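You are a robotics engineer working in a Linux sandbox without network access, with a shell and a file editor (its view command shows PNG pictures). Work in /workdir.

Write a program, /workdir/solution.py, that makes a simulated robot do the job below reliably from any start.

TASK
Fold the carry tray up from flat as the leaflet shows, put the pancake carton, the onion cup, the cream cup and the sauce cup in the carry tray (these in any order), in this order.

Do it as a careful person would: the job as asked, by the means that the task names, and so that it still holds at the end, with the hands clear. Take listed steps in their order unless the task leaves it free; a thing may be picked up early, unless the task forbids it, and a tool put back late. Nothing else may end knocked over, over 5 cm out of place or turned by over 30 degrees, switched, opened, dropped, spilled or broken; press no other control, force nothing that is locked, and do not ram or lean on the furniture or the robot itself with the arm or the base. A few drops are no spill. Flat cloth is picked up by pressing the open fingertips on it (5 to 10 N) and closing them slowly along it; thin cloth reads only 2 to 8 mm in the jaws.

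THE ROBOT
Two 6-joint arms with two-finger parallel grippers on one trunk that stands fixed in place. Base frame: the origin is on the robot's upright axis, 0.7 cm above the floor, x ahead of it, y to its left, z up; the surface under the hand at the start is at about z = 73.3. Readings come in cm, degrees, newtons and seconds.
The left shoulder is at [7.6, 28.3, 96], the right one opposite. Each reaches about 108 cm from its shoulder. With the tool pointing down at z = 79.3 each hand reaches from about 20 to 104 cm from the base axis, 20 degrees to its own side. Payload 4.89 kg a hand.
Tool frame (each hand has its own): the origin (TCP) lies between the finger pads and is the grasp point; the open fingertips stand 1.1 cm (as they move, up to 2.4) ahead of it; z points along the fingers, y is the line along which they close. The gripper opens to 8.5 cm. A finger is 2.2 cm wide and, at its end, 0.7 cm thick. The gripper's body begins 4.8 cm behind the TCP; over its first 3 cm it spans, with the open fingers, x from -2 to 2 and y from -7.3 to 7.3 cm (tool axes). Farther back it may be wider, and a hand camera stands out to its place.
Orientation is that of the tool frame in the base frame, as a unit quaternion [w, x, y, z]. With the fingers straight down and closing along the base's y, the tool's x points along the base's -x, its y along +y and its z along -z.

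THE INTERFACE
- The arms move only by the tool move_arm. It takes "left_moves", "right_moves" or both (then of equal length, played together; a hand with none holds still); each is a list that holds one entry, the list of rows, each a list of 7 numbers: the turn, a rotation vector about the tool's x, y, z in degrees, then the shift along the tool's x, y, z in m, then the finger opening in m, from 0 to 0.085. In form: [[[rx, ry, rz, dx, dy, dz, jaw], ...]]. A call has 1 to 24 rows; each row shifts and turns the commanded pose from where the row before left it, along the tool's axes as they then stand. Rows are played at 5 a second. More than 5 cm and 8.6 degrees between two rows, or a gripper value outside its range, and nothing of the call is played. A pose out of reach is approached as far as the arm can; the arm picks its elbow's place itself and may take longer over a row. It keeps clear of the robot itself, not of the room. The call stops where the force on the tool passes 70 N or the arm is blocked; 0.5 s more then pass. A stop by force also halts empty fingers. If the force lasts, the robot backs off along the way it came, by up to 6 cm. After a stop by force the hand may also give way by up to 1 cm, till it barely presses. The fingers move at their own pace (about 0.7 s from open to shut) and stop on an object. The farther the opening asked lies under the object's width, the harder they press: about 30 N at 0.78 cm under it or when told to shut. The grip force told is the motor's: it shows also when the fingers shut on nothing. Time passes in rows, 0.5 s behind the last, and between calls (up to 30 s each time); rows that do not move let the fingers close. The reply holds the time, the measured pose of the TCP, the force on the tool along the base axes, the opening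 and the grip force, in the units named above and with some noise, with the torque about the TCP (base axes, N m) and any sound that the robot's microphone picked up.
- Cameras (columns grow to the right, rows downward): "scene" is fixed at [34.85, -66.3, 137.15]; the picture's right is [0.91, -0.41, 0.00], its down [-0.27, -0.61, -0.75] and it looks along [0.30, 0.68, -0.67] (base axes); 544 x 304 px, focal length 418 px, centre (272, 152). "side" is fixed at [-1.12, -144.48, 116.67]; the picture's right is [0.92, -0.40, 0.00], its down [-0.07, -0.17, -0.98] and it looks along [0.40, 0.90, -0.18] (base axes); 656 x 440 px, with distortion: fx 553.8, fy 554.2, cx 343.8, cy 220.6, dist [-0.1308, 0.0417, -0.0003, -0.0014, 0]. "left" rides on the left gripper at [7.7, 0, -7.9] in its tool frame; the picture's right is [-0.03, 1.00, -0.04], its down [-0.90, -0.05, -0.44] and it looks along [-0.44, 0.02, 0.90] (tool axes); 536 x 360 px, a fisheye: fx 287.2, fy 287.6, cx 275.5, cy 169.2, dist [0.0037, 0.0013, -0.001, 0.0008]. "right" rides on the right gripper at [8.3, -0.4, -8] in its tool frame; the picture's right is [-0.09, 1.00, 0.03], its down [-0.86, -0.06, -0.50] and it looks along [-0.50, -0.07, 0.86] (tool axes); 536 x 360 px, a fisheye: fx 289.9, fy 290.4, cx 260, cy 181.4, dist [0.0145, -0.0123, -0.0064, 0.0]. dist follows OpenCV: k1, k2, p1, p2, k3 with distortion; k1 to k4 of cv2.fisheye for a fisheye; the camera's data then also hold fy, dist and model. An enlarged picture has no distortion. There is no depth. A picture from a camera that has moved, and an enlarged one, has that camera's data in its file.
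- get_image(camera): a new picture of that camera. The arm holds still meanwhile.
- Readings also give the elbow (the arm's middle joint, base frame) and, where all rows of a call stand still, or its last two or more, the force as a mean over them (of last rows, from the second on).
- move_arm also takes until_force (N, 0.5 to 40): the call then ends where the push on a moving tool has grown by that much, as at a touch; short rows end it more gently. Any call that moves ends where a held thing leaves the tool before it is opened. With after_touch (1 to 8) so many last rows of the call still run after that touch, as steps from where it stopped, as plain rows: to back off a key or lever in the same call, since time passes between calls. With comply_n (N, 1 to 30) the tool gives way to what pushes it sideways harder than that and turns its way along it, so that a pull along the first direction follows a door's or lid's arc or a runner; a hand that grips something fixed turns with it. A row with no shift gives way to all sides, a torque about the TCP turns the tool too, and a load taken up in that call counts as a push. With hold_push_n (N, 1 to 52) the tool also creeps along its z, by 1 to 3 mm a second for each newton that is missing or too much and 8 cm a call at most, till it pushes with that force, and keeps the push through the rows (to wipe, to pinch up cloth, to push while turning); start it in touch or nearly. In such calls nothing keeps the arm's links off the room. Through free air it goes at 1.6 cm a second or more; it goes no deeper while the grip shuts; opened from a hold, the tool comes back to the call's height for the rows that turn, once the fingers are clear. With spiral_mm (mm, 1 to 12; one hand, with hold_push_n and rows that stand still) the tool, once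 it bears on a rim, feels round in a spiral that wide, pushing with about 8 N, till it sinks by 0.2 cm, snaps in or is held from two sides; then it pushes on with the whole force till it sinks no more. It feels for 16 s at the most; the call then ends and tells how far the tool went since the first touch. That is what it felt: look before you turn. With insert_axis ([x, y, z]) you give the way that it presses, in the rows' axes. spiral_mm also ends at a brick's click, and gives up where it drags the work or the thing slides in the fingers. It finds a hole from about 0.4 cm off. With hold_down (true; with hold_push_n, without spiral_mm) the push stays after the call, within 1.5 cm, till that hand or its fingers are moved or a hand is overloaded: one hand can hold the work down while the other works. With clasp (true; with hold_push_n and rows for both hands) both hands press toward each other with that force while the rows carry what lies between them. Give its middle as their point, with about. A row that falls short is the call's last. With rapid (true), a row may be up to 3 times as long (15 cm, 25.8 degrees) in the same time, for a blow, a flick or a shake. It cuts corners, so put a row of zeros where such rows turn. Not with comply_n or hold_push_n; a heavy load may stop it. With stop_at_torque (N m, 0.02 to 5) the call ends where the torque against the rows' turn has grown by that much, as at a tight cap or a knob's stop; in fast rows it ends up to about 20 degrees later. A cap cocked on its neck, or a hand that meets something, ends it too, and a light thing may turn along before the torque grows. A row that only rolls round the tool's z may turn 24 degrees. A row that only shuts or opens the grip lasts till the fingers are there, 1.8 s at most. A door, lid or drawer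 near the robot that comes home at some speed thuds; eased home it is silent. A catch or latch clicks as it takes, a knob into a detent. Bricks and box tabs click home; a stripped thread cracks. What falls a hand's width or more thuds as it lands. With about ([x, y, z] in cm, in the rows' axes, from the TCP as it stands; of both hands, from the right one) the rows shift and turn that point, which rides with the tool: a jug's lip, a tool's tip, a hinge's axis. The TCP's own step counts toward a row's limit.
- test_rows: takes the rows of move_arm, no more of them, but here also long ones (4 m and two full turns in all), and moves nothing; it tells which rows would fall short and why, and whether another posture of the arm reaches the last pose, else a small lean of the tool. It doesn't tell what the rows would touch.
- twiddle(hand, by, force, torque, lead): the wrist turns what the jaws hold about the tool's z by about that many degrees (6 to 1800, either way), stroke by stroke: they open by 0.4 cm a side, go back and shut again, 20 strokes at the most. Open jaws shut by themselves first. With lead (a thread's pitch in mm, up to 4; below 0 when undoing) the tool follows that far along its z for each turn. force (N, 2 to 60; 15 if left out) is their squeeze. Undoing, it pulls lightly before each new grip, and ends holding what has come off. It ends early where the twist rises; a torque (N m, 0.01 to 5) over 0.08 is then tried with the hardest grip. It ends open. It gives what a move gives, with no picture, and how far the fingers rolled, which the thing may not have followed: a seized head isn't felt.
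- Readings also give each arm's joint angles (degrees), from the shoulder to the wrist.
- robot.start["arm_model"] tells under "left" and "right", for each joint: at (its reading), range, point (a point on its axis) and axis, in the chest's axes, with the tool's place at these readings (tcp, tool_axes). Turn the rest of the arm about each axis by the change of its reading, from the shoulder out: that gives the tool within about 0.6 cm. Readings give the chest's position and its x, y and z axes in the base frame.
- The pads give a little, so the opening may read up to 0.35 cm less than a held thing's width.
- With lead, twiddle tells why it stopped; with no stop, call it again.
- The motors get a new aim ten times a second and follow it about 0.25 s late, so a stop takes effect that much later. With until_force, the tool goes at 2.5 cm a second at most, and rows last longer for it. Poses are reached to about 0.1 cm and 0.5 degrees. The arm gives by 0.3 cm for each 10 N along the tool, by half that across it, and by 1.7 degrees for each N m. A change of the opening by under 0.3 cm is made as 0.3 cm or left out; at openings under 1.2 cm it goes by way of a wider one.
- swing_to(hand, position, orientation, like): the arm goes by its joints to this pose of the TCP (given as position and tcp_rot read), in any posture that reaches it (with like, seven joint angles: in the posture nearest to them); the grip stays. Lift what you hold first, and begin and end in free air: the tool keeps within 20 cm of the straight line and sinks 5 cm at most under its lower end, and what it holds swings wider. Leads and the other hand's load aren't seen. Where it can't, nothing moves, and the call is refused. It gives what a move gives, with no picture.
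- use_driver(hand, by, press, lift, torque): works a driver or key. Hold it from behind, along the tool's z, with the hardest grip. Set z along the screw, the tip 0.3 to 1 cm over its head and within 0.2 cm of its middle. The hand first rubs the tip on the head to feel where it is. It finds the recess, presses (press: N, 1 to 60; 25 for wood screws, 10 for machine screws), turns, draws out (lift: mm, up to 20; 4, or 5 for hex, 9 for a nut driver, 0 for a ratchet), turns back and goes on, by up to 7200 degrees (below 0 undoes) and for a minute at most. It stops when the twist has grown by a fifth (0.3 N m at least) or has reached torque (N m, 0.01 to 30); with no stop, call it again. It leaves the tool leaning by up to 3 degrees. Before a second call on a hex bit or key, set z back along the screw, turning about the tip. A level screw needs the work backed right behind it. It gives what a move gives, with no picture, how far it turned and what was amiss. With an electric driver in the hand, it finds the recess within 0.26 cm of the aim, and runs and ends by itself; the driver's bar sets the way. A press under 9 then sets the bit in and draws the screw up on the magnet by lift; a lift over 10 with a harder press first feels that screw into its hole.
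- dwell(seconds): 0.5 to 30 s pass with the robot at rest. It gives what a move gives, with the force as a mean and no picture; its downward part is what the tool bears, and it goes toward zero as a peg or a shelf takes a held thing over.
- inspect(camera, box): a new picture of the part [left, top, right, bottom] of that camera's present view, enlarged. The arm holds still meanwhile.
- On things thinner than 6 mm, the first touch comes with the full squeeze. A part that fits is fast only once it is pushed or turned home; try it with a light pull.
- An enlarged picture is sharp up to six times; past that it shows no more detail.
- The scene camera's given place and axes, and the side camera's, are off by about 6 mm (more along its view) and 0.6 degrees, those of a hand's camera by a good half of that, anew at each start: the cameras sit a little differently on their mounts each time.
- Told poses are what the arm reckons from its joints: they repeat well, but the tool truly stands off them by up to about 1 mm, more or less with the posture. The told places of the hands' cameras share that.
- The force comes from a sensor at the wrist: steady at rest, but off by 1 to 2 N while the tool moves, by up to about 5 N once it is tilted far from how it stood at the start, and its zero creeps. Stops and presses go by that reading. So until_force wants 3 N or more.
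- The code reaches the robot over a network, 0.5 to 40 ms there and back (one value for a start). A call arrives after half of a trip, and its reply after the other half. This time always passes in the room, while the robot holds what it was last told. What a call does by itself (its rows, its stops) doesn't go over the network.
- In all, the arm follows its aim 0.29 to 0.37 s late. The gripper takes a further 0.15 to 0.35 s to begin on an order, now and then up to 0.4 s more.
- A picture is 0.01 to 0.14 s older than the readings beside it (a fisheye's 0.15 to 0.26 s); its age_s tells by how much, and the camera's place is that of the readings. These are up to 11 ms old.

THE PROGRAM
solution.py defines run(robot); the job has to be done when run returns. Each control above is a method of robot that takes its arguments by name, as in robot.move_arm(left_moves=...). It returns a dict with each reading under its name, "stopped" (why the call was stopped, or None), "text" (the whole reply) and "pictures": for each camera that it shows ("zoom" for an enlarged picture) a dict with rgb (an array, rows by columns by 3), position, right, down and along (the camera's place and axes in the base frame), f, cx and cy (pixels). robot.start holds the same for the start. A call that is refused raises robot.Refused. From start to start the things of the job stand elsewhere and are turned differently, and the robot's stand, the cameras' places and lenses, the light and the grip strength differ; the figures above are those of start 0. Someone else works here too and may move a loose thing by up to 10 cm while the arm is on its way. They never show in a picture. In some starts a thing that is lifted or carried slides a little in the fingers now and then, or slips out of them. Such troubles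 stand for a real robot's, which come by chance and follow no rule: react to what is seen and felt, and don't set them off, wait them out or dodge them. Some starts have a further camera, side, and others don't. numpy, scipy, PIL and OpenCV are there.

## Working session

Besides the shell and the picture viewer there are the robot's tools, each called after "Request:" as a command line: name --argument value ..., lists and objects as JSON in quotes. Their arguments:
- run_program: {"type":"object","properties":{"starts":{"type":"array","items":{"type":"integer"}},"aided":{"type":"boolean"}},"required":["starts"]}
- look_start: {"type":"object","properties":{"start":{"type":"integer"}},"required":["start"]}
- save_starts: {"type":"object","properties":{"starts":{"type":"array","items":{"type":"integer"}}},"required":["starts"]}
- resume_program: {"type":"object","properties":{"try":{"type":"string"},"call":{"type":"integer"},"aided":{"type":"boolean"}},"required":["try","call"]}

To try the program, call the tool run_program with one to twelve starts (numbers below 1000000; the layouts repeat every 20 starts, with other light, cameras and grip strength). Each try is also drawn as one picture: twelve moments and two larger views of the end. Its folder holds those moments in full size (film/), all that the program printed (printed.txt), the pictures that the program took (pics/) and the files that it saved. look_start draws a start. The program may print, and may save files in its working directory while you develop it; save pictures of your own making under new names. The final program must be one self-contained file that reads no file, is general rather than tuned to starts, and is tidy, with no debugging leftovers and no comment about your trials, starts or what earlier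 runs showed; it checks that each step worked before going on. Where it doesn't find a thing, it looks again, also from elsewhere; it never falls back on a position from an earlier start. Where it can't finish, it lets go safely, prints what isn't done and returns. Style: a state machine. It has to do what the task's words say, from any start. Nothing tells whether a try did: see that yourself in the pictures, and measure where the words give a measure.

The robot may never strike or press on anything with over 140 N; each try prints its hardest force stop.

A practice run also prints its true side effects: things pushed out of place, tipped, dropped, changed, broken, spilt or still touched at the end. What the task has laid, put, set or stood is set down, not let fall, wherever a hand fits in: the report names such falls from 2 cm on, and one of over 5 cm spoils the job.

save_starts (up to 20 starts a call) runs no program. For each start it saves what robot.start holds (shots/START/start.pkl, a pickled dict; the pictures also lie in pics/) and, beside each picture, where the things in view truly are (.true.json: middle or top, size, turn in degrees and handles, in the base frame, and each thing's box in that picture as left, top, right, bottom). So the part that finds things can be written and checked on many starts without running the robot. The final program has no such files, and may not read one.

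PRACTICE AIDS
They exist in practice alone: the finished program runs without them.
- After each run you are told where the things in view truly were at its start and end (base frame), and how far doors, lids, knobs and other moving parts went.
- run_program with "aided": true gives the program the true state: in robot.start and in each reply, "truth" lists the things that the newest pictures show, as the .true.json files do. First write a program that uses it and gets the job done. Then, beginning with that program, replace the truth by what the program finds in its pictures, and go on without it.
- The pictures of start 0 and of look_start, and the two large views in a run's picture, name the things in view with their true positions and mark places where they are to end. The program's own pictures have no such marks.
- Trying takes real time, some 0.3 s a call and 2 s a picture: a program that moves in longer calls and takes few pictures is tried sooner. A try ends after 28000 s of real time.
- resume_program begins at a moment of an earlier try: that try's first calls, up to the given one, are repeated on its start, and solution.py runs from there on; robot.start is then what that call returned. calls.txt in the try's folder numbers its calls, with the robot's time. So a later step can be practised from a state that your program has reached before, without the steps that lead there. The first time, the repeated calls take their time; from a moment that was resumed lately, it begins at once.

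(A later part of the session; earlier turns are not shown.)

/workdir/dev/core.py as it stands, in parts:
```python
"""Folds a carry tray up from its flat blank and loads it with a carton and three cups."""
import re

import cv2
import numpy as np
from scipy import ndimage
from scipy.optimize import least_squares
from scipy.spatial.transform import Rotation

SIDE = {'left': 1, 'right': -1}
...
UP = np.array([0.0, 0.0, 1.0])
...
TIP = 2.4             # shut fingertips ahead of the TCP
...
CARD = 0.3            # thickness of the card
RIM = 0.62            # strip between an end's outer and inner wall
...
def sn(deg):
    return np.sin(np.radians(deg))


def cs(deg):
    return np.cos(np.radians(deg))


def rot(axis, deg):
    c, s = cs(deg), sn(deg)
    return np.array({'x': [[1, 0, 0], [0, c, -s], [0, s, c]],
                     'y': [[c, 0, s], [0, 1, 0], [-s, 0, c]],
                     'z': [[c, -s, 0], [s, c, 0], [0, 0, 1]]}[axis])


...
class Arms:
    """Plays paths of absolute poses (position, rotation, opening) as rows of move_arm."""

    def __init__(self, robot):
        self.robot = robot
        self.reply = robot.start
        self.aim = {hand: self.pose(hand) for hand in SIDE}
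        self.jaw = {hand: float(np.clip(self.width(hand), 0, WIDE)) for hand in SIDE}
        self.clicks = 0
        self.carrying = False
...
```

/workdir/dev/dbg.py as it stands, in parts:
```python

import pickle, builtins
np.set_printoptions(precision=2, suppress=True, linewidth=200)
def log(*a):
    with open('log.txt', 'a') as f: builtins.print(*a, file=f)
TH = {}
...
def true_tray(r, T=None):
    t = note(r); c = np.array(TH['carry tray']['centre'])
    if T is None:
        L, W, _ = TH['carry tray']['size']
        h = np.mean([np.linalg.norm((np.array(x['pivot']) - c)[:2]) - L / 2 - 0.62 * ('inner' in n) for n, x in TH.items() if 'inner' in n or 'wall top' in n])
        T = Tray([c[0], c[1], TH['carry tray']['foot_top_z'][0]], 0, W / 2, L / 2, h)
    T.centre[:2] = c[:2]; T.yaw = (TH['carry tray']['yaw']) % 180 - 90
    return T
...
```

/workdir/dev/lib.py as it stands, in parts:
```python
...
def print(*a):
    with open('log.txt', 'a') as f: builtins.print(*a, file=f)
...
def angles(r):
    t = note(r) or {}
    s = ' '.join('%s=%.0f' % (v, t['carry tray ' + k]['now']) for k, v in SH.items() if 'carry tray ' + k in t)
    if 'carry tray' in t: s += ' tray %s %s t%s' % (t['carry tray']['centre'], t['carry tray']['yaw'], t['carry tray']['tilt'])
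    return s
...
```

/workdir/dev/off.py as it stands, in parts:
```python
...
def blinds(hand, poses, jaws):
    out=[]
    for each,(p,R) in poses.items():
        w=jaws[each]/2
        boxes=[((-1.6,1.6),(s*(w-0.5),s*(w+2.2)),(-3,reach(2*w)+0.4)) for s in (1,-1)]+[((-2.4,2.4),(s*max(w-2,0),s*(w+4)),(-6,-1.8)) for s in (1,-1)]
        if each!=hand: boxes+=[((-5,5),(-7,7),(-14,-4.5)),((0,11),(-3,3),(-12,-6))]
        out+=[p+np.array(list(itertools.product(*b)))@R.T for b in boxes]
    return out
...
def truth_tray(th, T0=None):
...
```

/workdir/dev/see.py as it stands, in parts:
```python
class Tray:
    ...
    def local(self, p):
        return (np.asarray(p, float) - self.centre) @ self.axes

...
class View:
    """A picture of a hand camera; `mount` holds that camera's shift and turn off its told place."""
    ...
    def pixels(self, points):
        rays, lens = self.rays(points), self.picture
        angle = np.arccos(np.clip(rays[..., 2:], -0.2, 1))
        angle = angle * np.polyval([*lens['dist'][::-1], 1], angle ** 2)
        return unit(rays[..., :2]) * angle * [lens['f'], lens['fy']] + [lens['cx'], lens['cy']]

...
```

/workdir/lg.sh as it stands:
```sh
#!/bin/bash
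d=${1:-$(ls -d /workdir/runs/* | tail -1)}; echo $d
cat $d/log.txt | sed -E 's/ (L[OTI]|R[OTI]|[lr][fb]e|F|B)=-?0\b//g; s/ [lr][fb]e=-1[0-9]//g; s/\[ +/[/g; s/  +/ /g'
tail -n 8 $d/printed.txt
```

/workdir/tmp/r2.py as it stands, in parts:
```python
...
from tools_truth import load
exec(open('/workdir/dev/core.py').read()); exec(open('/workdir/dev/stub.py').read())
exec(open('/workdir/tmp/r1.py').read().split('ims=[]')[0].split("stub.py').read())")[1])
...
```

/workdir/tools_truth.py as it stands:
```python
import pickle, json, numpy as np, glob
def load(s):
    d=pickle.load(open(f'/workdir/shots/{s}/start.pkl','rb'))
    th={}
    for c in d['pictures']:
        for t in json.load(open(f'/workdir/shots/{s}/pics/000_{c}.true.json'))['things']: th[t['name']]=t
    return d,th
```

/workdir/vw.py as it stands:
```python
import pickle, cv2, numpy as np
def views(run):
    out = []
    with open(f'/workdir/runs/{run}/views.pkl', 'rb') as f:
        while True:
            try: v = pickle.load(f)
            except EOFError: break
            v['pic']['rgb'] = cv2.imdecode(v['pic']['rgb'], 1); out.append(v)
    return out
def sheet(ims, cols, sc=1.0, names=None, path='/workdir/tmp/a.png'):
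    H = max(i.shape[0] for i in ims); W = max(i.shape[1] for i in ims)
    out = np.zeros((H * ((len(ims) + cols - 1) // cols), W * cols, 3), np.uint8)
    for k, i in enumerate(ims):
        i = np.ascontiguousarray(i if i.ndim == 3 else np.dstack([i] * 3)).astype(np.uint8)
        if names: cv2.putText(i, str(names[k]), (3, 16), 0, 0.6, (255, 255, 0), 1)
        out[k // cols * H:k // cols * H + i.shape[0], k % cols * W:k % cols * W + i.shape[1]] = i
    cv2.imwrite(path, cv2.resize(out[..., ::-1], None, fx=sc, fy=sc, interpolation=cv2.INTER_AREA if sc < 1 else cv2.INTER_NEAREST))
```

View /workdir/tmp/a.png

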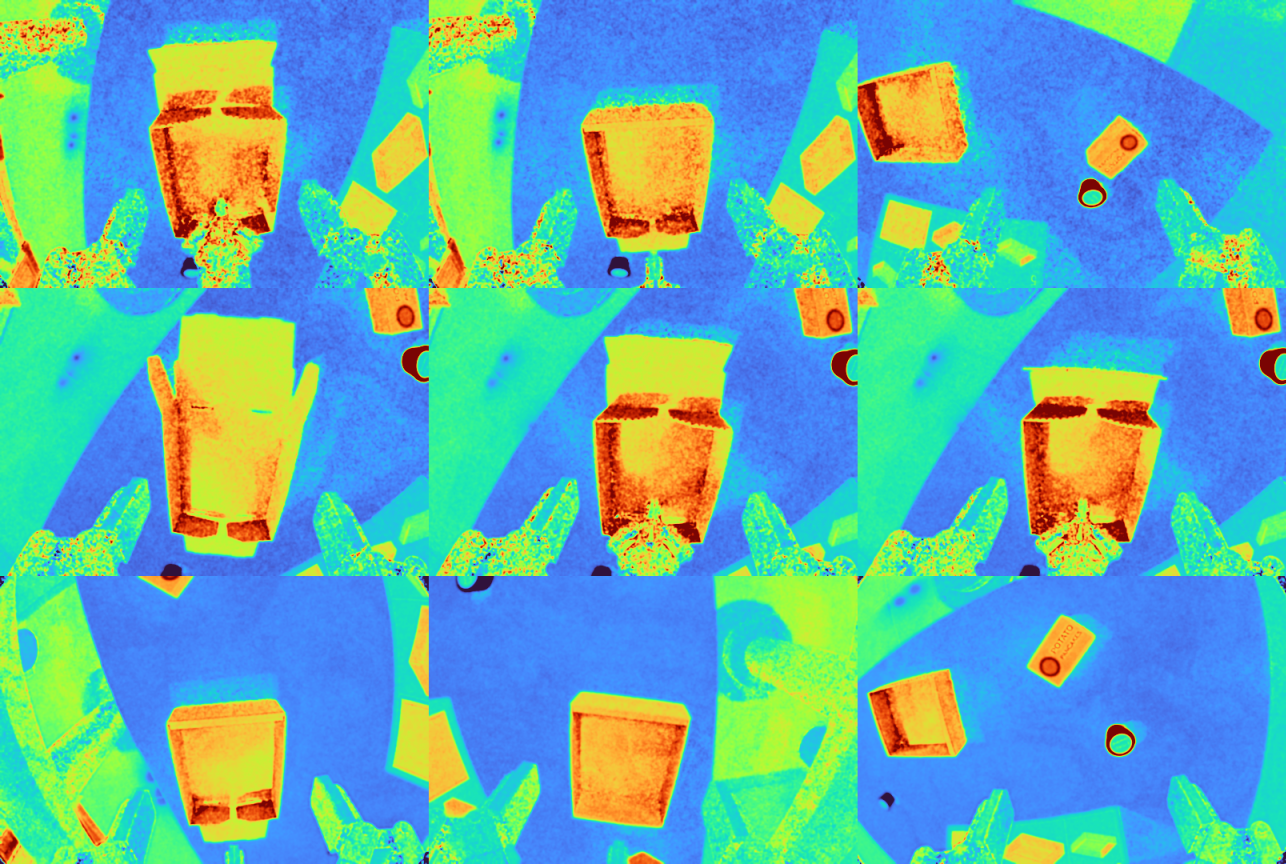

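```bash
cd /workdir && cat > tmp/t5.py <<'EOF'
exec(open('/workdir/dev/off.py').read())
N=('pancake carton','onion cup','cream cup','sauce cup'); ims={n:[] for n in N}; st={n:[] for n in N}
for s in range(20):
    d,th=load(s)
    for n in N:
        h='left' if n in N[:2] else 'right'; w=View(d['pictures'][h],np.zeros(6),[])
        u,v=w.pixels(np.array([th[n]['centre']]))[0].astype(int)
        if not (20<u<516 and 20<v<240): continue
        R=50 if n==N[0] else 32
        ims[n].append(cv2.resize(cv2.getRectSubPix(w.picture['rgb'],(2*R,2*R),(float(u),float(v))),(110,110),interpolation=cv2.INTER_CUBIC))
        c=np.log(w.rgb[max(v-R,0):v+R,max(u-R,0):u+R]).reshape(-1,3); q=c[:,[0,2]]-c[:,1:2]
        A=np.log(w.rgb[:200]).reshape(-1,3); t=np.median(A[:,[0,2]]-A[:,1:2],0)
        q=q-t; m=np.linalg.norm(q,axis=1); k=np.argsort(-m)[:1500 if n==N[0] else 250]
        st[n].append(np.median(q[k],0))
for n in N: print(n,len(st[n]),np.min(st[n],0),np.median(st[n],0),np.max(st[n],0))
print(th['onion cup'],th['pancake carton'])
sheet([i for n in N for i in (ims[n]+[np.zeros((110,110,3))]*14)[:14]],14)
EOF
python3 tmp/t5.py
```

```text
pancake carton 20 [ 0.15 -2.75] [ 0.31 -1.27] [ 0.45 -0.77]
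onion cup 18 [ 0.77 -0.44] [ 0.91 -0.05] [1.05 0.15]
cream cup 15 [-0.4   0.36] [-0.18  0.46] [-0.08  0.61]
sauce cup 16 [-0.35 -0.79] [-0.21 -0.5 ] [-0.12 -0.37]
{'name': 'onion cup', 'centre': [54.9, 30.3, 75.6], 'size': [4.6, 4.6, 3.3], 'yaw': -60.0, 'tilt': 0, 'foot_top_z': [74.0, 77.3], 'box': [469, 172, 490, 191]} {'name': 'pancake carton', 'centre': [44.3, 30.7, 75.8], 'size': [8.7, 5.3, 3.7], 'yaw': -107.0, 'tilt': 0, 'foot_top_z': [74.0, 77.7], 'box': [436, 128, 479, 159]}
```

View /workdir/tmp/a.png

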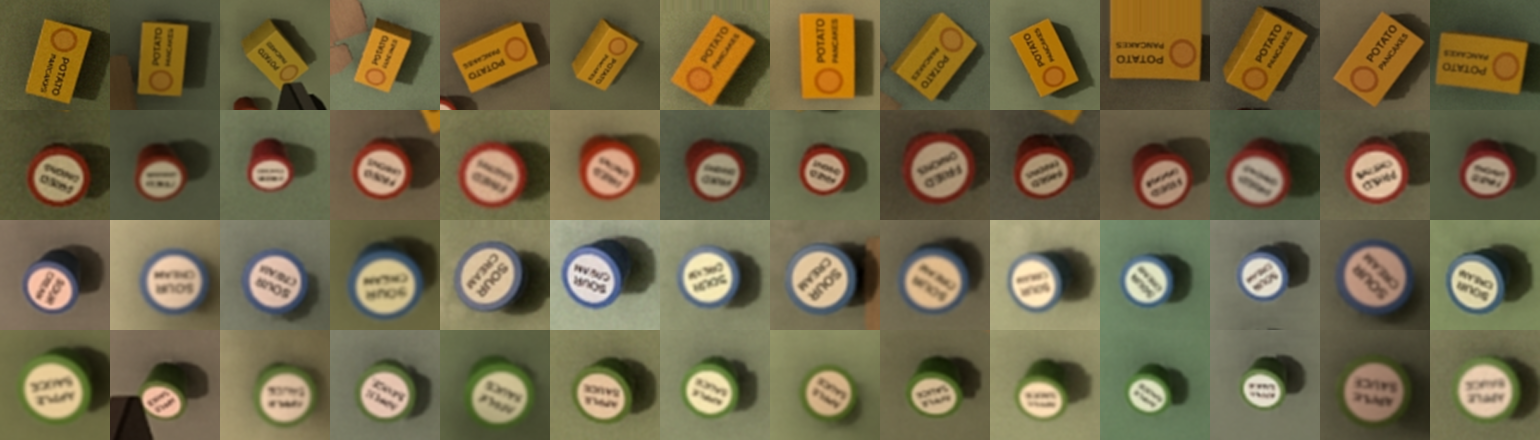

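```bash
cd /workdir && for s in 5 11 12; do ./lg.sh runs/027_start$s | grep -E " (bite|lift|fold|rel) |runs" | head -n 13 | cut -c1-130; done
cat > tmp/t6.py <<'EOF'
exec(open('/workdir/dev/off.py').read())
N=('pancake carton','onion cup','cream cup','sauce cup'); P=[]; F=[]
for s in range(20):
    d,th=load(s); G=truth_tray(th); P.append([G.local(th[n]['centre'])[:2] for n in N])
    cl,cw,_=th[N[0]]['size']; D=th[N[1]]['size'][0]
    F.append([2*G.a-.3-cw-D,2*G.b-1.6-cl-D,2*G.b-1.6-2*D,np.linalg.norm(P[-1][0]-P[-1][1]),np.linalg.norm(P[-1][2]-P[-1][3])])
P=np.array(P); print(P.min(0).ravel(),P.max(0).ravel()); print(np.sort(F,0)[[0,1,2,10,19]])
print(d['arm_model']['left'].keys() if isinstance(d['arm_model']['left'],dict) else 0, [j['range'] for j in d['arm_model']['left']['joints']])
EOF
python3 tmp/t6.py
```

```text
runs/027_start5
61 r bite 0.35 -0.15 [14.16 1.03 0.04] F [7.1 2. 1.2] 
64 r lift [11.46 1.04 3.99] F [0.1 -0.3 -0.3] 
72 r bite 0.35 -0.15 [14.17 1.03 0.05] F [7.3 0.2 1.6] 
74 r lift [11.81 1.05 4.09] F [9. -0.3 4.8] B=58 
78 r rel [15.02 -5.46 0.59] F [-0. 0.4 -0.3] B=26 
85 r fold [5.61 -5.49 2.64] F [10.1 -2.8 12.6] B=145 lbe=-22 rbe=-22 
98 r rel [11.34 -5.46 3.96] F [-0.6 -0. -0.2] B=87 
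112 r bite 0.35 -0.15 [-14.14 1.03 0.04] F [-9. -1.1 7.3] 
114 r lift [-12.1 1.02 4.27] F [-17.9 -2.5 14.1] F=53 
117 r rel [-15.03 -5.45 0.62] F [0.2 0.3 -0.1] F=23 
125 r fold [-5.54 -5.51 2.45] F [-14.2 -2.4 14.6] F=148 lfe=-29 rfe=-29 
138 r rel [-11.41 -5.46 3.9 ] F [-0.1 0.1 -0.4] F=89 lfe=-22 rfe=-22 
runs/027_start11
63 r bite 0.35 -0.15 [13.73 0.96 0.01] F [9.7 -0.9 2.1] 
66 r lift [11.08 1.03 3.91] F [-0.1 0.2 0. ] B=4 
73 r bite 0.35 -0.15 [13.74 0.94 0.02] F [12.1 -1.6 1.6] T=(66.4, -2.6, -43.0) 
76 r lift [11.34 0.91 4.15] F [7.6 -0.7 3.2] B=59 
79 r rel [14.57 -5.54 0.6 ] F [0.1 0.1 0.6] B=26 
86 r fold [5.23 -5.47 2.66] F [12. -0.4 9.9] B=144 lbe=-21 rbe=-21 
99 r rel [10.98 -5.46 3.94] F [-0. -0.3 0.2] B=87 
114 r bite 0.35 -0.15 [-13.71 1.01 -0.01] F [-10.5 -0.2 8.5] 
116 r lift [-11.54 1.03 4.32] F [-16.4 1.2 15.2] F=55 
119 r rel [-14.53 -5.42 0.48] F [0.2 0.3 0.9] F=24 
126 r fold [-5.14 -5.45 2.37] F [-15.1 1.5 13.2] F=147 lfe=-28 rfe=-28 
140 r rel [-10.92 -5.4 3.85] F [0.1 -0. 0.5] F=89 lfe=-20 rfe=-20 T=(66.4, -2.5, -43.0) 
runs/027_start12
61 r bite 0.35 -0.15 [12.88 0.94 -0.01] F [7.2 1.8 2.9] 
64 r lift [10.83 0.96 4.15] F [11.4 -2.2 7.3] B=55 
67 r rel [13.8 -5.49 0.6 ] F [0.7 0.2 0.4] B=24 
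74 r fold [4.74 -5.51 2.55] F [9.9 -1.1 10.5] B=143 
87 r rel [10.39 -5.51 3.97] F [-0.5 -0.2 0. ] B=86 
101 r bite 0.35 -0.15 [-12.89 1.01 -0.05] F [-7.4 -0.2 6.1] 
104 r lift [-10.87 1.04 4.1 ] F [-16. -3.6 13.4] F=54 
107 r rel [-13.77 -5.45 0.61] F [0.5 -0.4 0.5] F=24 
114 r fold [-4.62 -5.45 2.4 ] F [-13.5 -2.9 12.5] F=146 lfe=-27 rfe=-27 
127 r rel [-10.31 -5.47 3.96] F [0.6 -0.7 -0.9] F=88 
148 r rel [4.62 -12.07 1.6 ] F [-0.7 -0.2 -0.2] B=82 rbe=85 
163 r rel [-4.62 -12.08 1.61] F [1.4 0. 0. ] F=84 rfe=86 
[-19.66  20.97  -2.71  19.57 -26.22 -35.3  -11.18 -36.41] [ 19.44  39.28  25.29  38.72  18.38 -13.4   26.8  -20.77]
[[ 3.5   3.3   7.    9.9   8.65]
 [ 3.7   3.5   7.4  10.4   8.73]
 [ 3.8   3.8   7.4  10.41 10.14]
 [ 4.7   5.2   9.   13.03 16.04]
 [ 5.8   6.6  10.8  21.9  21.05]]Traceback (most recent call last):
  File "/workdir/tmp/t6.py", line 8, in <module>
    print(d['arm_model']['left'].keys() if isinstance(d['arm_model']['left'],dict) else 0, [j['range'] for j in d['arm_model']['left']['joints']])
                                                                                                                ~~~~~~~~~~~~~~~~~~~~~~^^^^^^^^^^
KeyError: 'joints'
```

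```bash
cd /workdir && cp dev/see.py dev/see_old.py && cat > dev/see.py <<'EOF'


class Shape:
    """A thing on the table: the middle of its foot, its turn, its half sizes a, b along its x, y, and its height h.

    `ink` weighs the logarithms of red, green and blue so that the sum falls at the thing's outline.
    """

    def __init__(self, ink, centre, yaw, a, b, h):
        self.ink, self.centre, self.yaw, self.a, self.b, self.h = ink, np.array(centre, float), yaw, a, b, h
        self.folds = {}

    @property
    def axes(self):
        return rot('z', self.yaw)

    @property
    def values(self):
        return dict(zip('xyz', self.centre), yaw=self.yaw, a=self.a, b=self.b, h=self.h) | self.folds

    def update(self, values):
        values = self.values | values
        self.centre = np.array([values.pop(key) for key in 'xyz'])
        self.yaw, self.a, self.b, self.h = (values.pop(key) for key in ('yaw', 'a', 'b', 'h'))
        self.folds = values
        return self

    def world(self, p):
        return self.centre + np.asarray(p, float) @ self.axes.T

    def local(self, p):
        return (np.asarray(p, float) - self.centre) @ self.axes

    def pose(self, p, R, jaw=0.0, at=(0, 0, TIP)):
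        """The hand's pose that brings its point `at` to this thing's point p."""
        R = self.axes @ R
        return self.world(p) - R @ np.array(at, float), R, jaw

    def clearance(self, points):
        """The least level distance of the points from this thing."""
        return np.linalg.norm(np.maximum(np.abs(self.local(points)[:, :2]) - [self.a, self.b], 0), axis=1).min()


class Tray(Shape):
    """The card with its fold angles. Its x runs to the back wall, its y to the left end."""

    def __init__(self, centre):
        super().__init__((1, -1, 0), centre, 0.0, 7.5, 10.0, 5.1)
        self.folds = {(part, s): 0.0 for s in (1, -1) for part in ('wall', 'outer', 'rim', 'inner')}
        self.folds.update({('ear', s, e): 0.0 for s in (1, -1) for e in (1, -1)})

    def solids(self):
        """The corners of each panel."""
        a, b, h, solids = self.a, self.b, self.h, []

        def panel(origin, across, along, corners):
            middle = origin + np.array(corners) @ [across, along]
            half = np.cross(across, along) * CARD / 2
            solids.append(self.world(np.vstack([middle + half, middle - half]) + UP * CARD / 2))

        def strip(near, far, length, start=0.0):
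            return [(-near, start), (near, start), (far, length), (-far, length)]

        ex, ey, _ = np.eye(3)
        panel(-b * ey, ex, ey, strip(a, a, 2 * b))
        for s in (1, -1):
            t = self.folds['wall', s]
            rise, inward = s * cs(t) * ex + sn(t) * UP, -s * sn(t) * ex + cs(t) * UP
            panel(s * a * ex, ey, rise, strip(b - 0.35, b - 0.35, h))
            for e in (1, -1):
                t, tip = self.folds['ear', s, e], a - 0.35
                panel(s * a * ex + e * (b - 0.35) * ey, rise, e * cs(t) * ey + sn(t) * inward,
                      [(0.35, 0), (h - 0.2, 0), (h - 0.5, 0.65 * tip), (h - 1.8, tip), (0.7, tip), (0.35, tip - 0.4)])
        for e in (1, -1):
            origin, t = e * b * ey, 0
            for part, near, far, length in (('outer', a + 0.15, a + 0.15, h), ('rim', a - 0.25, a - 0.25, RIM),
                                            ('inner', a - 0.25, a - 0.5, h - 0.2)):
                t += self.folds[part, e]
                along = e * cs(t) * ey + sn(t) * UP
                panel(origin, ex, along, strip(near, far, length))
                origin = origin + length * along
            for s in (1, -1):
                panel(origin + s * 0.53 * a * ex, ex, along, strip(0.18 * a, 0.16 * a, 0.3, -0.5))
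        return solids


class Carton(Shape):
    """A box whose x runs along its length."""

    @classmethod
    def spot(cls, ink, view, around):
        """The likeliest carton in the view, roughly, or None."""
        step = 0.25
        grid = level_grid(around + 3 * UP, 32, step)
        rgb = view.colours(grid)
        tone = np.log(rgb) @ ink
        mask = (tone > np.nanmedian(tone) + 0.55) & (rgb[..., 0] > 0.6 * np.nanmedian(rgb[..., 0]))
        mask = ndimage.binary_fill_holes(ndimage.binary_closing(ndimage.binary_opening(mask), iterations=2))
        blobs, count = ndimage.label(mask)
        sizes = np.bincount(blobs.ravel())[1:] * step ** 2
        if not count or np.abs(sizes - 65).min() > 38:
            return None
        points = grid[blobs == 1 + np.argmin(np.abs(sizes - 65))]
        middle, (length, width), yaw = cv2.minAreaRect(points[:, :2].astype(np.float32))
        return cls(ink, [*middle, around[2]], yaw + 90 * (width > length), 4.4, 2.7, 4.0)

    def solids(self):
        return [self.world(list(product((-self.a, self.a), (-self.b, self.b), (0, self.h))))]

    def refine(self, views):
        """Fits the carton to the views; tells whether they show it."""
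        share = fit(self, views, dict(x=2, y=2, yaw=20, a=0.3, b=0.2, h=0.15), (1.6, 1.0, 0.5, 0.3))
        return share > 0.5 and 3.5 < self.a < 5.5 and 2.1 < self.b < 3.4


class Cup(Shape):
    """A cup of radius b, known by the white label within the coloured rim of its lid."""

    LABEL = 0.8

    @classmethod
    def spot(cls, ink, view, around):
        """The likeliest cup in the view, roughly, or None."""
        step, height, best, found = 0.2, 3.4, 0.13, None
        grid = level_grid(around + height * UP, 32, step)
        rgb = view.colours(grid)
        tone = np.log(rgb) @ ink
        label = np.log(cv2.blur(np.nan_to_num(rgb, nan=1), (11, 11))) @ ink

        def ring(radius):
            return np.sort([np.roll(tone, np.rint(np.array([cs(t), sn(t)]) * radius / step).astype(int), (0, 1))
                            for t in range(0, 360, 30)], axis=0)

        level = np.minimum(label, ring(3.3)[7])
        for radius in (1.9, 2.1, 2.3):
            score = np.nan_to_num(level - ring(radius)[-3])
            if score.max() > best:
                best = score.max()
                found = cls(ink, grid.reshape(-1, 3)[score.argmax()] - height * UP, 0.0, 0.0, radius + 0.25, height)
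        return found

    def solids(self):
        radius = self.LABEL * self.b
        return [self.world([(radius * cs(t), radius * sn(t), self.h) for t in range(0, 360, 15)])]

    def refine(self, views):
        """Fits the cup to the views; tells whether they show it."""
        return fit(self, views, dict(x=1, y=1, b=0.3, h=0.1), (0.6, 0.3, 0.3)) > 0.6 and 1.9 < self.b < 2.9

    def clearance(self, points):
        return np.linalg.norm(self.local(points)[:, :2], axis=1).min() - self.b


class View:
    """A picture of a hand camera; `mount` holds that camera's shift and turn off its told place."""

    def __init__(self, picture, mount, blinds):
        self.picture, self.mount = picture, mount
        self.rgb = cv2.GaussianBlur(picture['rgb'].astype(np.float32), (0, 0), 0.7) + 2
        hidden = np.zeros(self.rgb.shape[:2], np.uint8)
        for corners in blinds:
            cv2.fillConvexPoly(hidden, cv2.convexHull(self.pixels(corners).astype(np.int32)), 1)
        self.rgb[hidden > 0] = np.nan

    def frame(self):
        axes = np.array([self.picture[key] for key in ('right', 'down', 'along')]).T
        turn = Rotation.from_rotvec(self.mount[3:], degrees=True).as_matrix()
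        return self.picture['position'] + axes @ self.mount[:3], axes @ turn

    def rays(self, points):
        eye, axes = self.frame()
        return unit((points - eye) @ axes)

    def pixels(self, points):
        rays, lens = self.rays(points), self.picture
        angle = np.arccos(np.clip(rays[..., 2:], -0.2, 1))
        angle = angle * np.polyval([*lens['dist'][::-1], 1], angle ** 2)
        return unit(rays[..., :2]) * angle * [lens['f'], lens['fy']] + [lens['cx'], lens['cy']]

    def colours(self, grid):
        """The colours seen toward a grid of points; NaN where the picture does not show them."""
        return cv2.remap(self.rgb, self.pixels(grid).astype(np.float32), None, cv2.INTER_LINEAR,
                         borderValue=(np.nan,) * 3)

    def outline(self, shape):
        """Points on the shape's outline: their weights on its corners, their casts on the table, their normals."""
        solids, eye = shape.solids(), self.frame()[0]
        sight = np.vstack(solids) - eye
        cast = eye + sight * (shape.centre[2] - eye[2]) / sight[:, 2:]
        first, hulls, weights, normals = 0, [], [], []
        for solid in solids:
            flat = cast[first:first + len(solid), :2].astype(np.float32)
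            hull = first + cv2.convexHull(flat, returnPoints=False)[:, 0]
            first += len(solid)
            sides = cast[np.roll(hull, -1)] - cast[hull]
            outward = unit(np.cross(sides, UP))
            hulls.append((cast[hull], outward))
            for i, j, side, normal in zip(hull, np.roll(hull, -1), sides, outward):
                count = int(np.linalg.norm(side) / 0.5 + 0.3)
                for t in (np.arange(count) + 0.5) / max(count, 1):
                    weights.append(np.bincount([i, j], [1 - t, t], len(cast)))
                    normals.append(normal)
        weights, normals = np.reshape(weights, (-1, len(cast))), np.reshape(normals, (-1, 3))
        points, free = weights @ cast, np.ones(len(weights), bool)
        for gap, (corners, outward) in product((0.05, 0.3, 0.6), hulls):
            free &= ((points + gap * normals) @ outward.T - (corners * outward).sum(1)).max(1) > 0
        return weights[free], points[free], normals[free]

    def support(self, shape, gap):
        """How well the picture bears out the shape's outline, give or take `gap`."""
        _, points, normals = self.outline(shape)
        inside, outside = np.log(self.colours(np.array([points - gap * normals, points + gap * normals]))) @ shape.ink
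        return votes(inside, outside)

    def edges(self, shape, span):
        """Finds the thing's edge within `span` of the shape's outline.

        Returns the weights of the points found, the planes of sight that they lie in, and the number looked for.
        """
        weights, points, normals = self.outline(shape)
        if len(points) < 8:
            return weights[:0], normals[:0], 0
        half, offsets, along = 7, np.arange(-span - 0.6, span + 0.61, 0.05), np.cross(UP, normals)
        grid = points[:, None] + offsets[:, None] * normals[:, None]
        rgb = np.mean([self.colours(grid + shift * along[:, None]) for shift in (-0.15, 0, 0.15)], 0)
        shown = np.isfinite(rgb).all((1, 2))
        if shown.sum() < 8:
            return weights[:0], normals[:0], 0
        weights, points, normals, along, rgb = (each[shown] for each in (weights, points, normals, along, rgb))
        tone = np.log(rgb) @ shape.ink
        low = np.median(ndimage.uniform_filter1d(tone, half).min(1))
        share = np.clip((tone - low) / max(np.median(tone[:, :half]) - low, 0.15), -0.1, 1.1)
        drop = ndimage.correlate1d(share, np.r_[np.ones(half), 0, -np.ones(half)] / half)
        best = np.argmax(np.where(np.abs(offsets) <= span, drop - 0.05 * np.abs(offsets), -2), 1)[:, None]
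        rows, near = np.arange(len(best))[:, None], best + np.arange(-4, 5)
        found = (drop[rows, best][:, 0] > 0.33) & (share[rows, best + np.arange(4, 10)].mean(1) < 0.6)
        slope = np.maximum(-np.gradient(share * np.sqrt(rgb[..., 1]), axis=1), 0)[rows, near] ** 2 + 1e-9
        spots = points + normals * ((slope * offsets[near]).sum(1) / slope.sum(1) + 0.04)[:, None]
        planes = unit(np.cross(self.rays(spots), along @ self.frame()[1]))
        self.debug = points, spots, found  #DEV
        return weights[found], planes[found], len(found)


def level_grid(centre, radius, step):
    line = np.arange(-radius, radius + step / 2, step)
    return centre + np.stack(np.meshgrid(line, line, [0], indexing='ij'), -1)[:, :, 0]


def votes(inside, outside):
    """Counts for each pair of tones that falls as at an edge, and against each that does not."""
    return np.nansum(np.clip((inside - outside) / 0.16, 0, 1) - 0.4, 0)


def search(shape, views, turns, radius, gap):
    """Shifts the shape by up to `radius`, and turns it, to where the views bear its outline out clearly best."""
    step, start, best = 0.4, shape.values, (-np.inf, {})
    grid = level_grid(shape.centre, radius + 40, step)
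    tones = [(np.log(view.colours(grid)) @ shape.ink).astype(np.float32).ravel() for view in views]
    count = int(radius / step)
    shifts = np.array(list(product(range(-count, count + 1), repeat=2)))
    for turn in turns:
        shape.yaw = start['yaw'] + turn
        score = 8.0 * (turn == 0) * (np.abs(shifts).max(1) == 0)
        for view, tone in zip(views, tones):
            _, points, normals = view.outline(shape)
            cells = [np.rint((points + side * normals - grid[0, 0]) / step).astype(int) @ [len(grid), 1, 0]
                     for side in (-gap, gap)]
            score += votes(*(tone.take(each[:, None] + shifts @ [len(grid), 1], mode='clip') for each in cells))
        if score.max() > best[0]:
            x, y = shape.centre[:2] + step * shifts[score.argmax()]
            best = score.max(), dict(x=x, y=y, yaw=shape.yaw)
    shape.update(best[1])


def fit(shape, views, doubts, spans, mounts=()):
    """Fits the shape's values named in `doubts`, and the given camera mounts, to the edges seen.

    Returns the share of the outline that agrees with the pictures.
    """
    prior = np.array([shape.values[key] for key in doubts] + [0.0] * 6 * len(mounts))
    scale = np.array(list(doubts.values()) + [0.4] * 6 * len(mounts))
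    x = np.concatenate([np.zeros(len(doubts)), *mounts]) / scale

    def misses(x):
        values = prior + x * scale
        shape.update(dict(zip(doubts, values)))
        for mount, value in zip(mounts, values[len(doubts):].reshape(-1, 6)):
            mount[:] = value
        corners = np.vstack(shape.solids())
        return np.concatenate([view.picture['f'] * (view.rays(weights @ corners) * planes).sum(1)
                               for view, (weights, planes, _) in zip(views, edges)])

    for span in spans:
        edges = [view.edges(shape, span) for view in views]
        for soft in (8 * span, 4 * span, 2 * span):
            miss = misses(x)
            slopes = np.array([(misses(x + 1e-4 * each) - miss) / 1e-4 for each in np.eye(len(x))])
            weighted = slopes / (1 + (miss / soft) ** 2) / 4
            x = x - np.linalg.solve(weighted @ slopes.T + np.eye(len(x)), weighted @ miss + x)
        miss = misses(x)
    fit.miss = miss; fit.share = (np.abs(miss) < 6 * span).sum() / max(sum(count for _, _, count in edges), 20)  #DEV
    return (np.abs(miss) < 6 * spans[-1]).sum() / max(sum(count for _, _, count in edges), 20)


ITEMS = {'onion cup': (Cup, (-1.0, 1.0, 0.0)), 'pancake carton': (Carton, (0.3, 0.7, -1.0)),
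         'cream cup': (Cup, (0.45, 0.45, -0.9)), 'sauce cup': (Cup, (0.75, -1.4, 0.65))}
EOF
cp dev/core.py dev/core_old.py
python3 - <<'EOF'
s=open('/workdir/dev/core.py').read()
s=s.replace("import re\n","import re\nfrom collections import Counter\nfrom enum import Enum, auto\nfrom itertools import product\n").replace("from scipy.optimize import least_squares\n","")
s=s.replace('''def rot(axis''','''def unit(v):
    return v / np.maximum(np.linalg.norm(v, axis=-1, keepdims=True), 1e-9)


def rot(axis''')
open('/workdir/dev/core.py','w').write(s.rstrip()+'\n')
s=open('/workdir/dev/dbg.py').read()
s=s.replace("T = Tray([c[0], c[1], TH['carry tray']['foot_top_z'][0]], 0, W / 2, L / 2, h)","T = Tray([c[0], c[1], TH['carry tray']['foot_top_z'][0]]).update(dict(a=W / 2, b=L / 2, h=h))").replace("import pickle, builtins","import pickle, builtins, copy\nfrom scipy.optimize import least_squares")
open('/workdir/dev/dbg.py','w').write(s)
EOF
cat > tmp/t7.py <<'EOF'
exec(open('/workdir/dev/off.py').read())
class R: pass
models=set()
for s in range(20):
    d,th=load(s); G=truth_tray(th); r=R(); r.start=d; A=Arms(r); M={h:np.zeros(6) for h in SIDE}
    W=[View(d['pictures'][h],M[h],blinds(h,{k:A.pose(k) for k in SIDE},A.jaw)) for h in SIDE]; models|={(d['pictures'][h].get('model'),len(d['pictures'][h]['dist'])) for h in SIDE}
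    t0=time.time(); T=Tray([60,0,74]); search(T,W,range(-88,90,4),36,1.2)
    q=fit(T,W,dict(x=2,y=2,z=1,yaw=5,a=.5,b=.7,h=.2),(2,1,0.6),list(M.values()))
    o='%d q%.2f %s %.1f %.0fs |'%(s,q,G.local(T.centre).round(1),T.yaw-G.yaw,time.time()-t0)
    for n,(K,ink) in ITEMS.items():
        for w,h in zip(W,SIDE):
            it=K.spot(ink,w,np.array([*A.pose(h)[0][:2],G.centre[2]])); ok=it and it.refine([w])
            vis=np.isfinite(w.colours(level_grid(np.array(th[n]['centre'])+[0,0,1.7],3.5,1))).all() and np.linalg.norm((th[n]['centre']-A.pose(h)[0])[:2])<28
            e=np.linalg.norm((it.centre-th[n]['centre'])[:2]) if it else 99
            if ok and e<1.5: o+=' %s %.1f/%.2f'%(n[0],e,2*it.b/th[n]['size'][1])
            elif ok: o+=' %s FALSE(%s)'%(n[0],h[0])
            elif vis: o+=' %s MISS(%s %.1f %.2f)'%(n[0],h[0],e,fit.share)
    print(re.sub(' +',' ',o))
print(models)
EOF
python3 tmp/t7.py
```

```text
0 q0.91 [0.1 0.2 0.4] -0.0 5s | o 0.2/1.01 p 0.1/1.02 s 0.4/1.02
1 q0.88 [-0.2 -0.2 0.7] -0.1 4s | o 0.5/1.02 p 0.3/1.02 c 0.2/1.03
2 q0.98 [0.1 0.1 0.4] 0.1 5s | p 0.3/1.03 c 0.5/1.02 s 0.5/1.04
3 q0.87 [ 0.2 -0.2 -0.3] -0.0 5s | o 0.5/0.99 p 0.2/1.02 c 0.3/1.00 s 0.2/1.01
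4 q0.85 [-0.1 0. 0.1] -0.2 5s | o 0.4/1.02 p 0.2/0.97 c 0.1/1.02 s 0.1/1.03
5 q0.95 [ 0. -0.2 0.2] -0.0 5s | o 0.5/1.01 p 0.3/1.02 s FALSE(l) s 0.1/1.03
6 q0.96 [ 0.4 -0.2 -0.3] -0.0 5s | o 0.3/1.00 p 0.4/1.01 c 0.5/0.98 s 0.1/1.01
7 q0.90 [-0.1 0. -0.2] -0.0 5s | o 0.2/1.01 p 0.3/0.95 c 0.3/1.01 s 0.2/1.03
8 q0.91 [ 0.1 -0.2 0. ] -0.1 5s | o 0.4/1.02 p 0.3/1.02 c 0.2/1.01 s 0.2/1.03
9 q0.89 [ 0.4 0. -0.5] -0.2 5s | o 0.4/1.00 p 0.5/0.99 c FALSE(l) s 0.3/1.01
10 q0.96 [-0.1 -0. 0.1] 0.2 5s | o 0.2/1.02 p 0.2/1.00 c 0.1/1.02 s 0.1/1.03
11 q0.88 [-0.5 0.1 0.4] -0.1 5s | o 0.6/1.03 p 0.3/1.02 c 0.3/1.03 s 0.4/1.04
12 q0.89 [ 0.2 -0.1 0.1] -0.2 5s | o 0.7/1.04 p 0.4/1.05 c 0.4/1.03 s 0.5/1.05
13 q0.91 [ 0.3 -0.6 -0.2] -0.0 4s | o 0.5/1.01 p 0.6/0.99 c 0.4/1.02 s 0.5/1.05
14 q0.95 [-0.2 0. -0. ] 0.2 5s | o 0.3/1.02 p 0.3/1.00 c 0.1/1.00 s 0.0/1.02
15 q0.88 [-0. -0. 0.2] 0.2 5s | o 0.1/1.01 p 0.2/1.03 c 0.0/1.01 s 0.0/1.02
16 q0.94 [-0. 0. 0.6] 0.3 5s | o 0.3/1.02 p 0.1/1.05 s 0.4/1.03
17 q0.86 [ 0.2 -0.2 -0.7] -0.0 5s | o 0.1/1.02 p 0.3/1.02 c 0.4/1.01
18 q0.95 [-0.1 -0.1 0.9] -0.0 5s | o 0.4/1.04 p 0.1/1.02 c 0.1/1.04 s 0.2/1.04
19 q0.85 [-0.1 0.2 -0. ] 0.0 5s | o 0.2/1.01 p 0.1/0.98 s 0.3/1.02
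{('fisheye', 4)}
```

```bash
cd /workdir && sed -i 's/LABEL = 0.8$/LABEL = 0.815/' dev/see.py && cat > tmp/t8.py <<'EOF'
exec(open('/workdir/dev/off.py').read())
class R: pass
ims=[]
for s,n in ((5,'sauce cup'),(9,'cream cup')):
    d,th=load(s); G=truth_tray(th); r=R(); r.start=d; A=Arms(r); h='left'
    w=View(d['pictures'][h],np.zeros(6),blinds(h,{k:A.pose(k) for k in SIDE},A.jaw)); K,ink=ITEMS[n]
    it=K.spot(ink,w,np.array([*A.pose(h)[0][:2],G.centre[2]])); print(it.centre,it.refine([w]),fit.share,it.centre,it.b,{k:th[k]['centre'] for k in ITEMS})
EOF
python3 tmp/t8.py
```

```text
[63.6 17.6 74.2] False 0.4583333333333333 [63.28 16.92 74.2 ] 2.3278025119917167 {'onion cup': [80.4, 10.4, 75.9], 'pancake carton': [65.8, 16.9, 76.2], 'cream cup': [44.7, -48.5, 75.9], 'sauce cup': [61.7, -51.7, 75.9]}
[51.57 19.02 74.1 ] True 0.6666666666666666 [51.73 18.91 74.1 ] 2.4089985007238934 {'onion cup': [64.7, 21.3, 75.7], 'pancake carton': [54.0, 19.1, 76.2], 'cream cup': [40.9, -41.5, 75.7], 'sauce cup': [57.1, -42.5, 75.7]}
```

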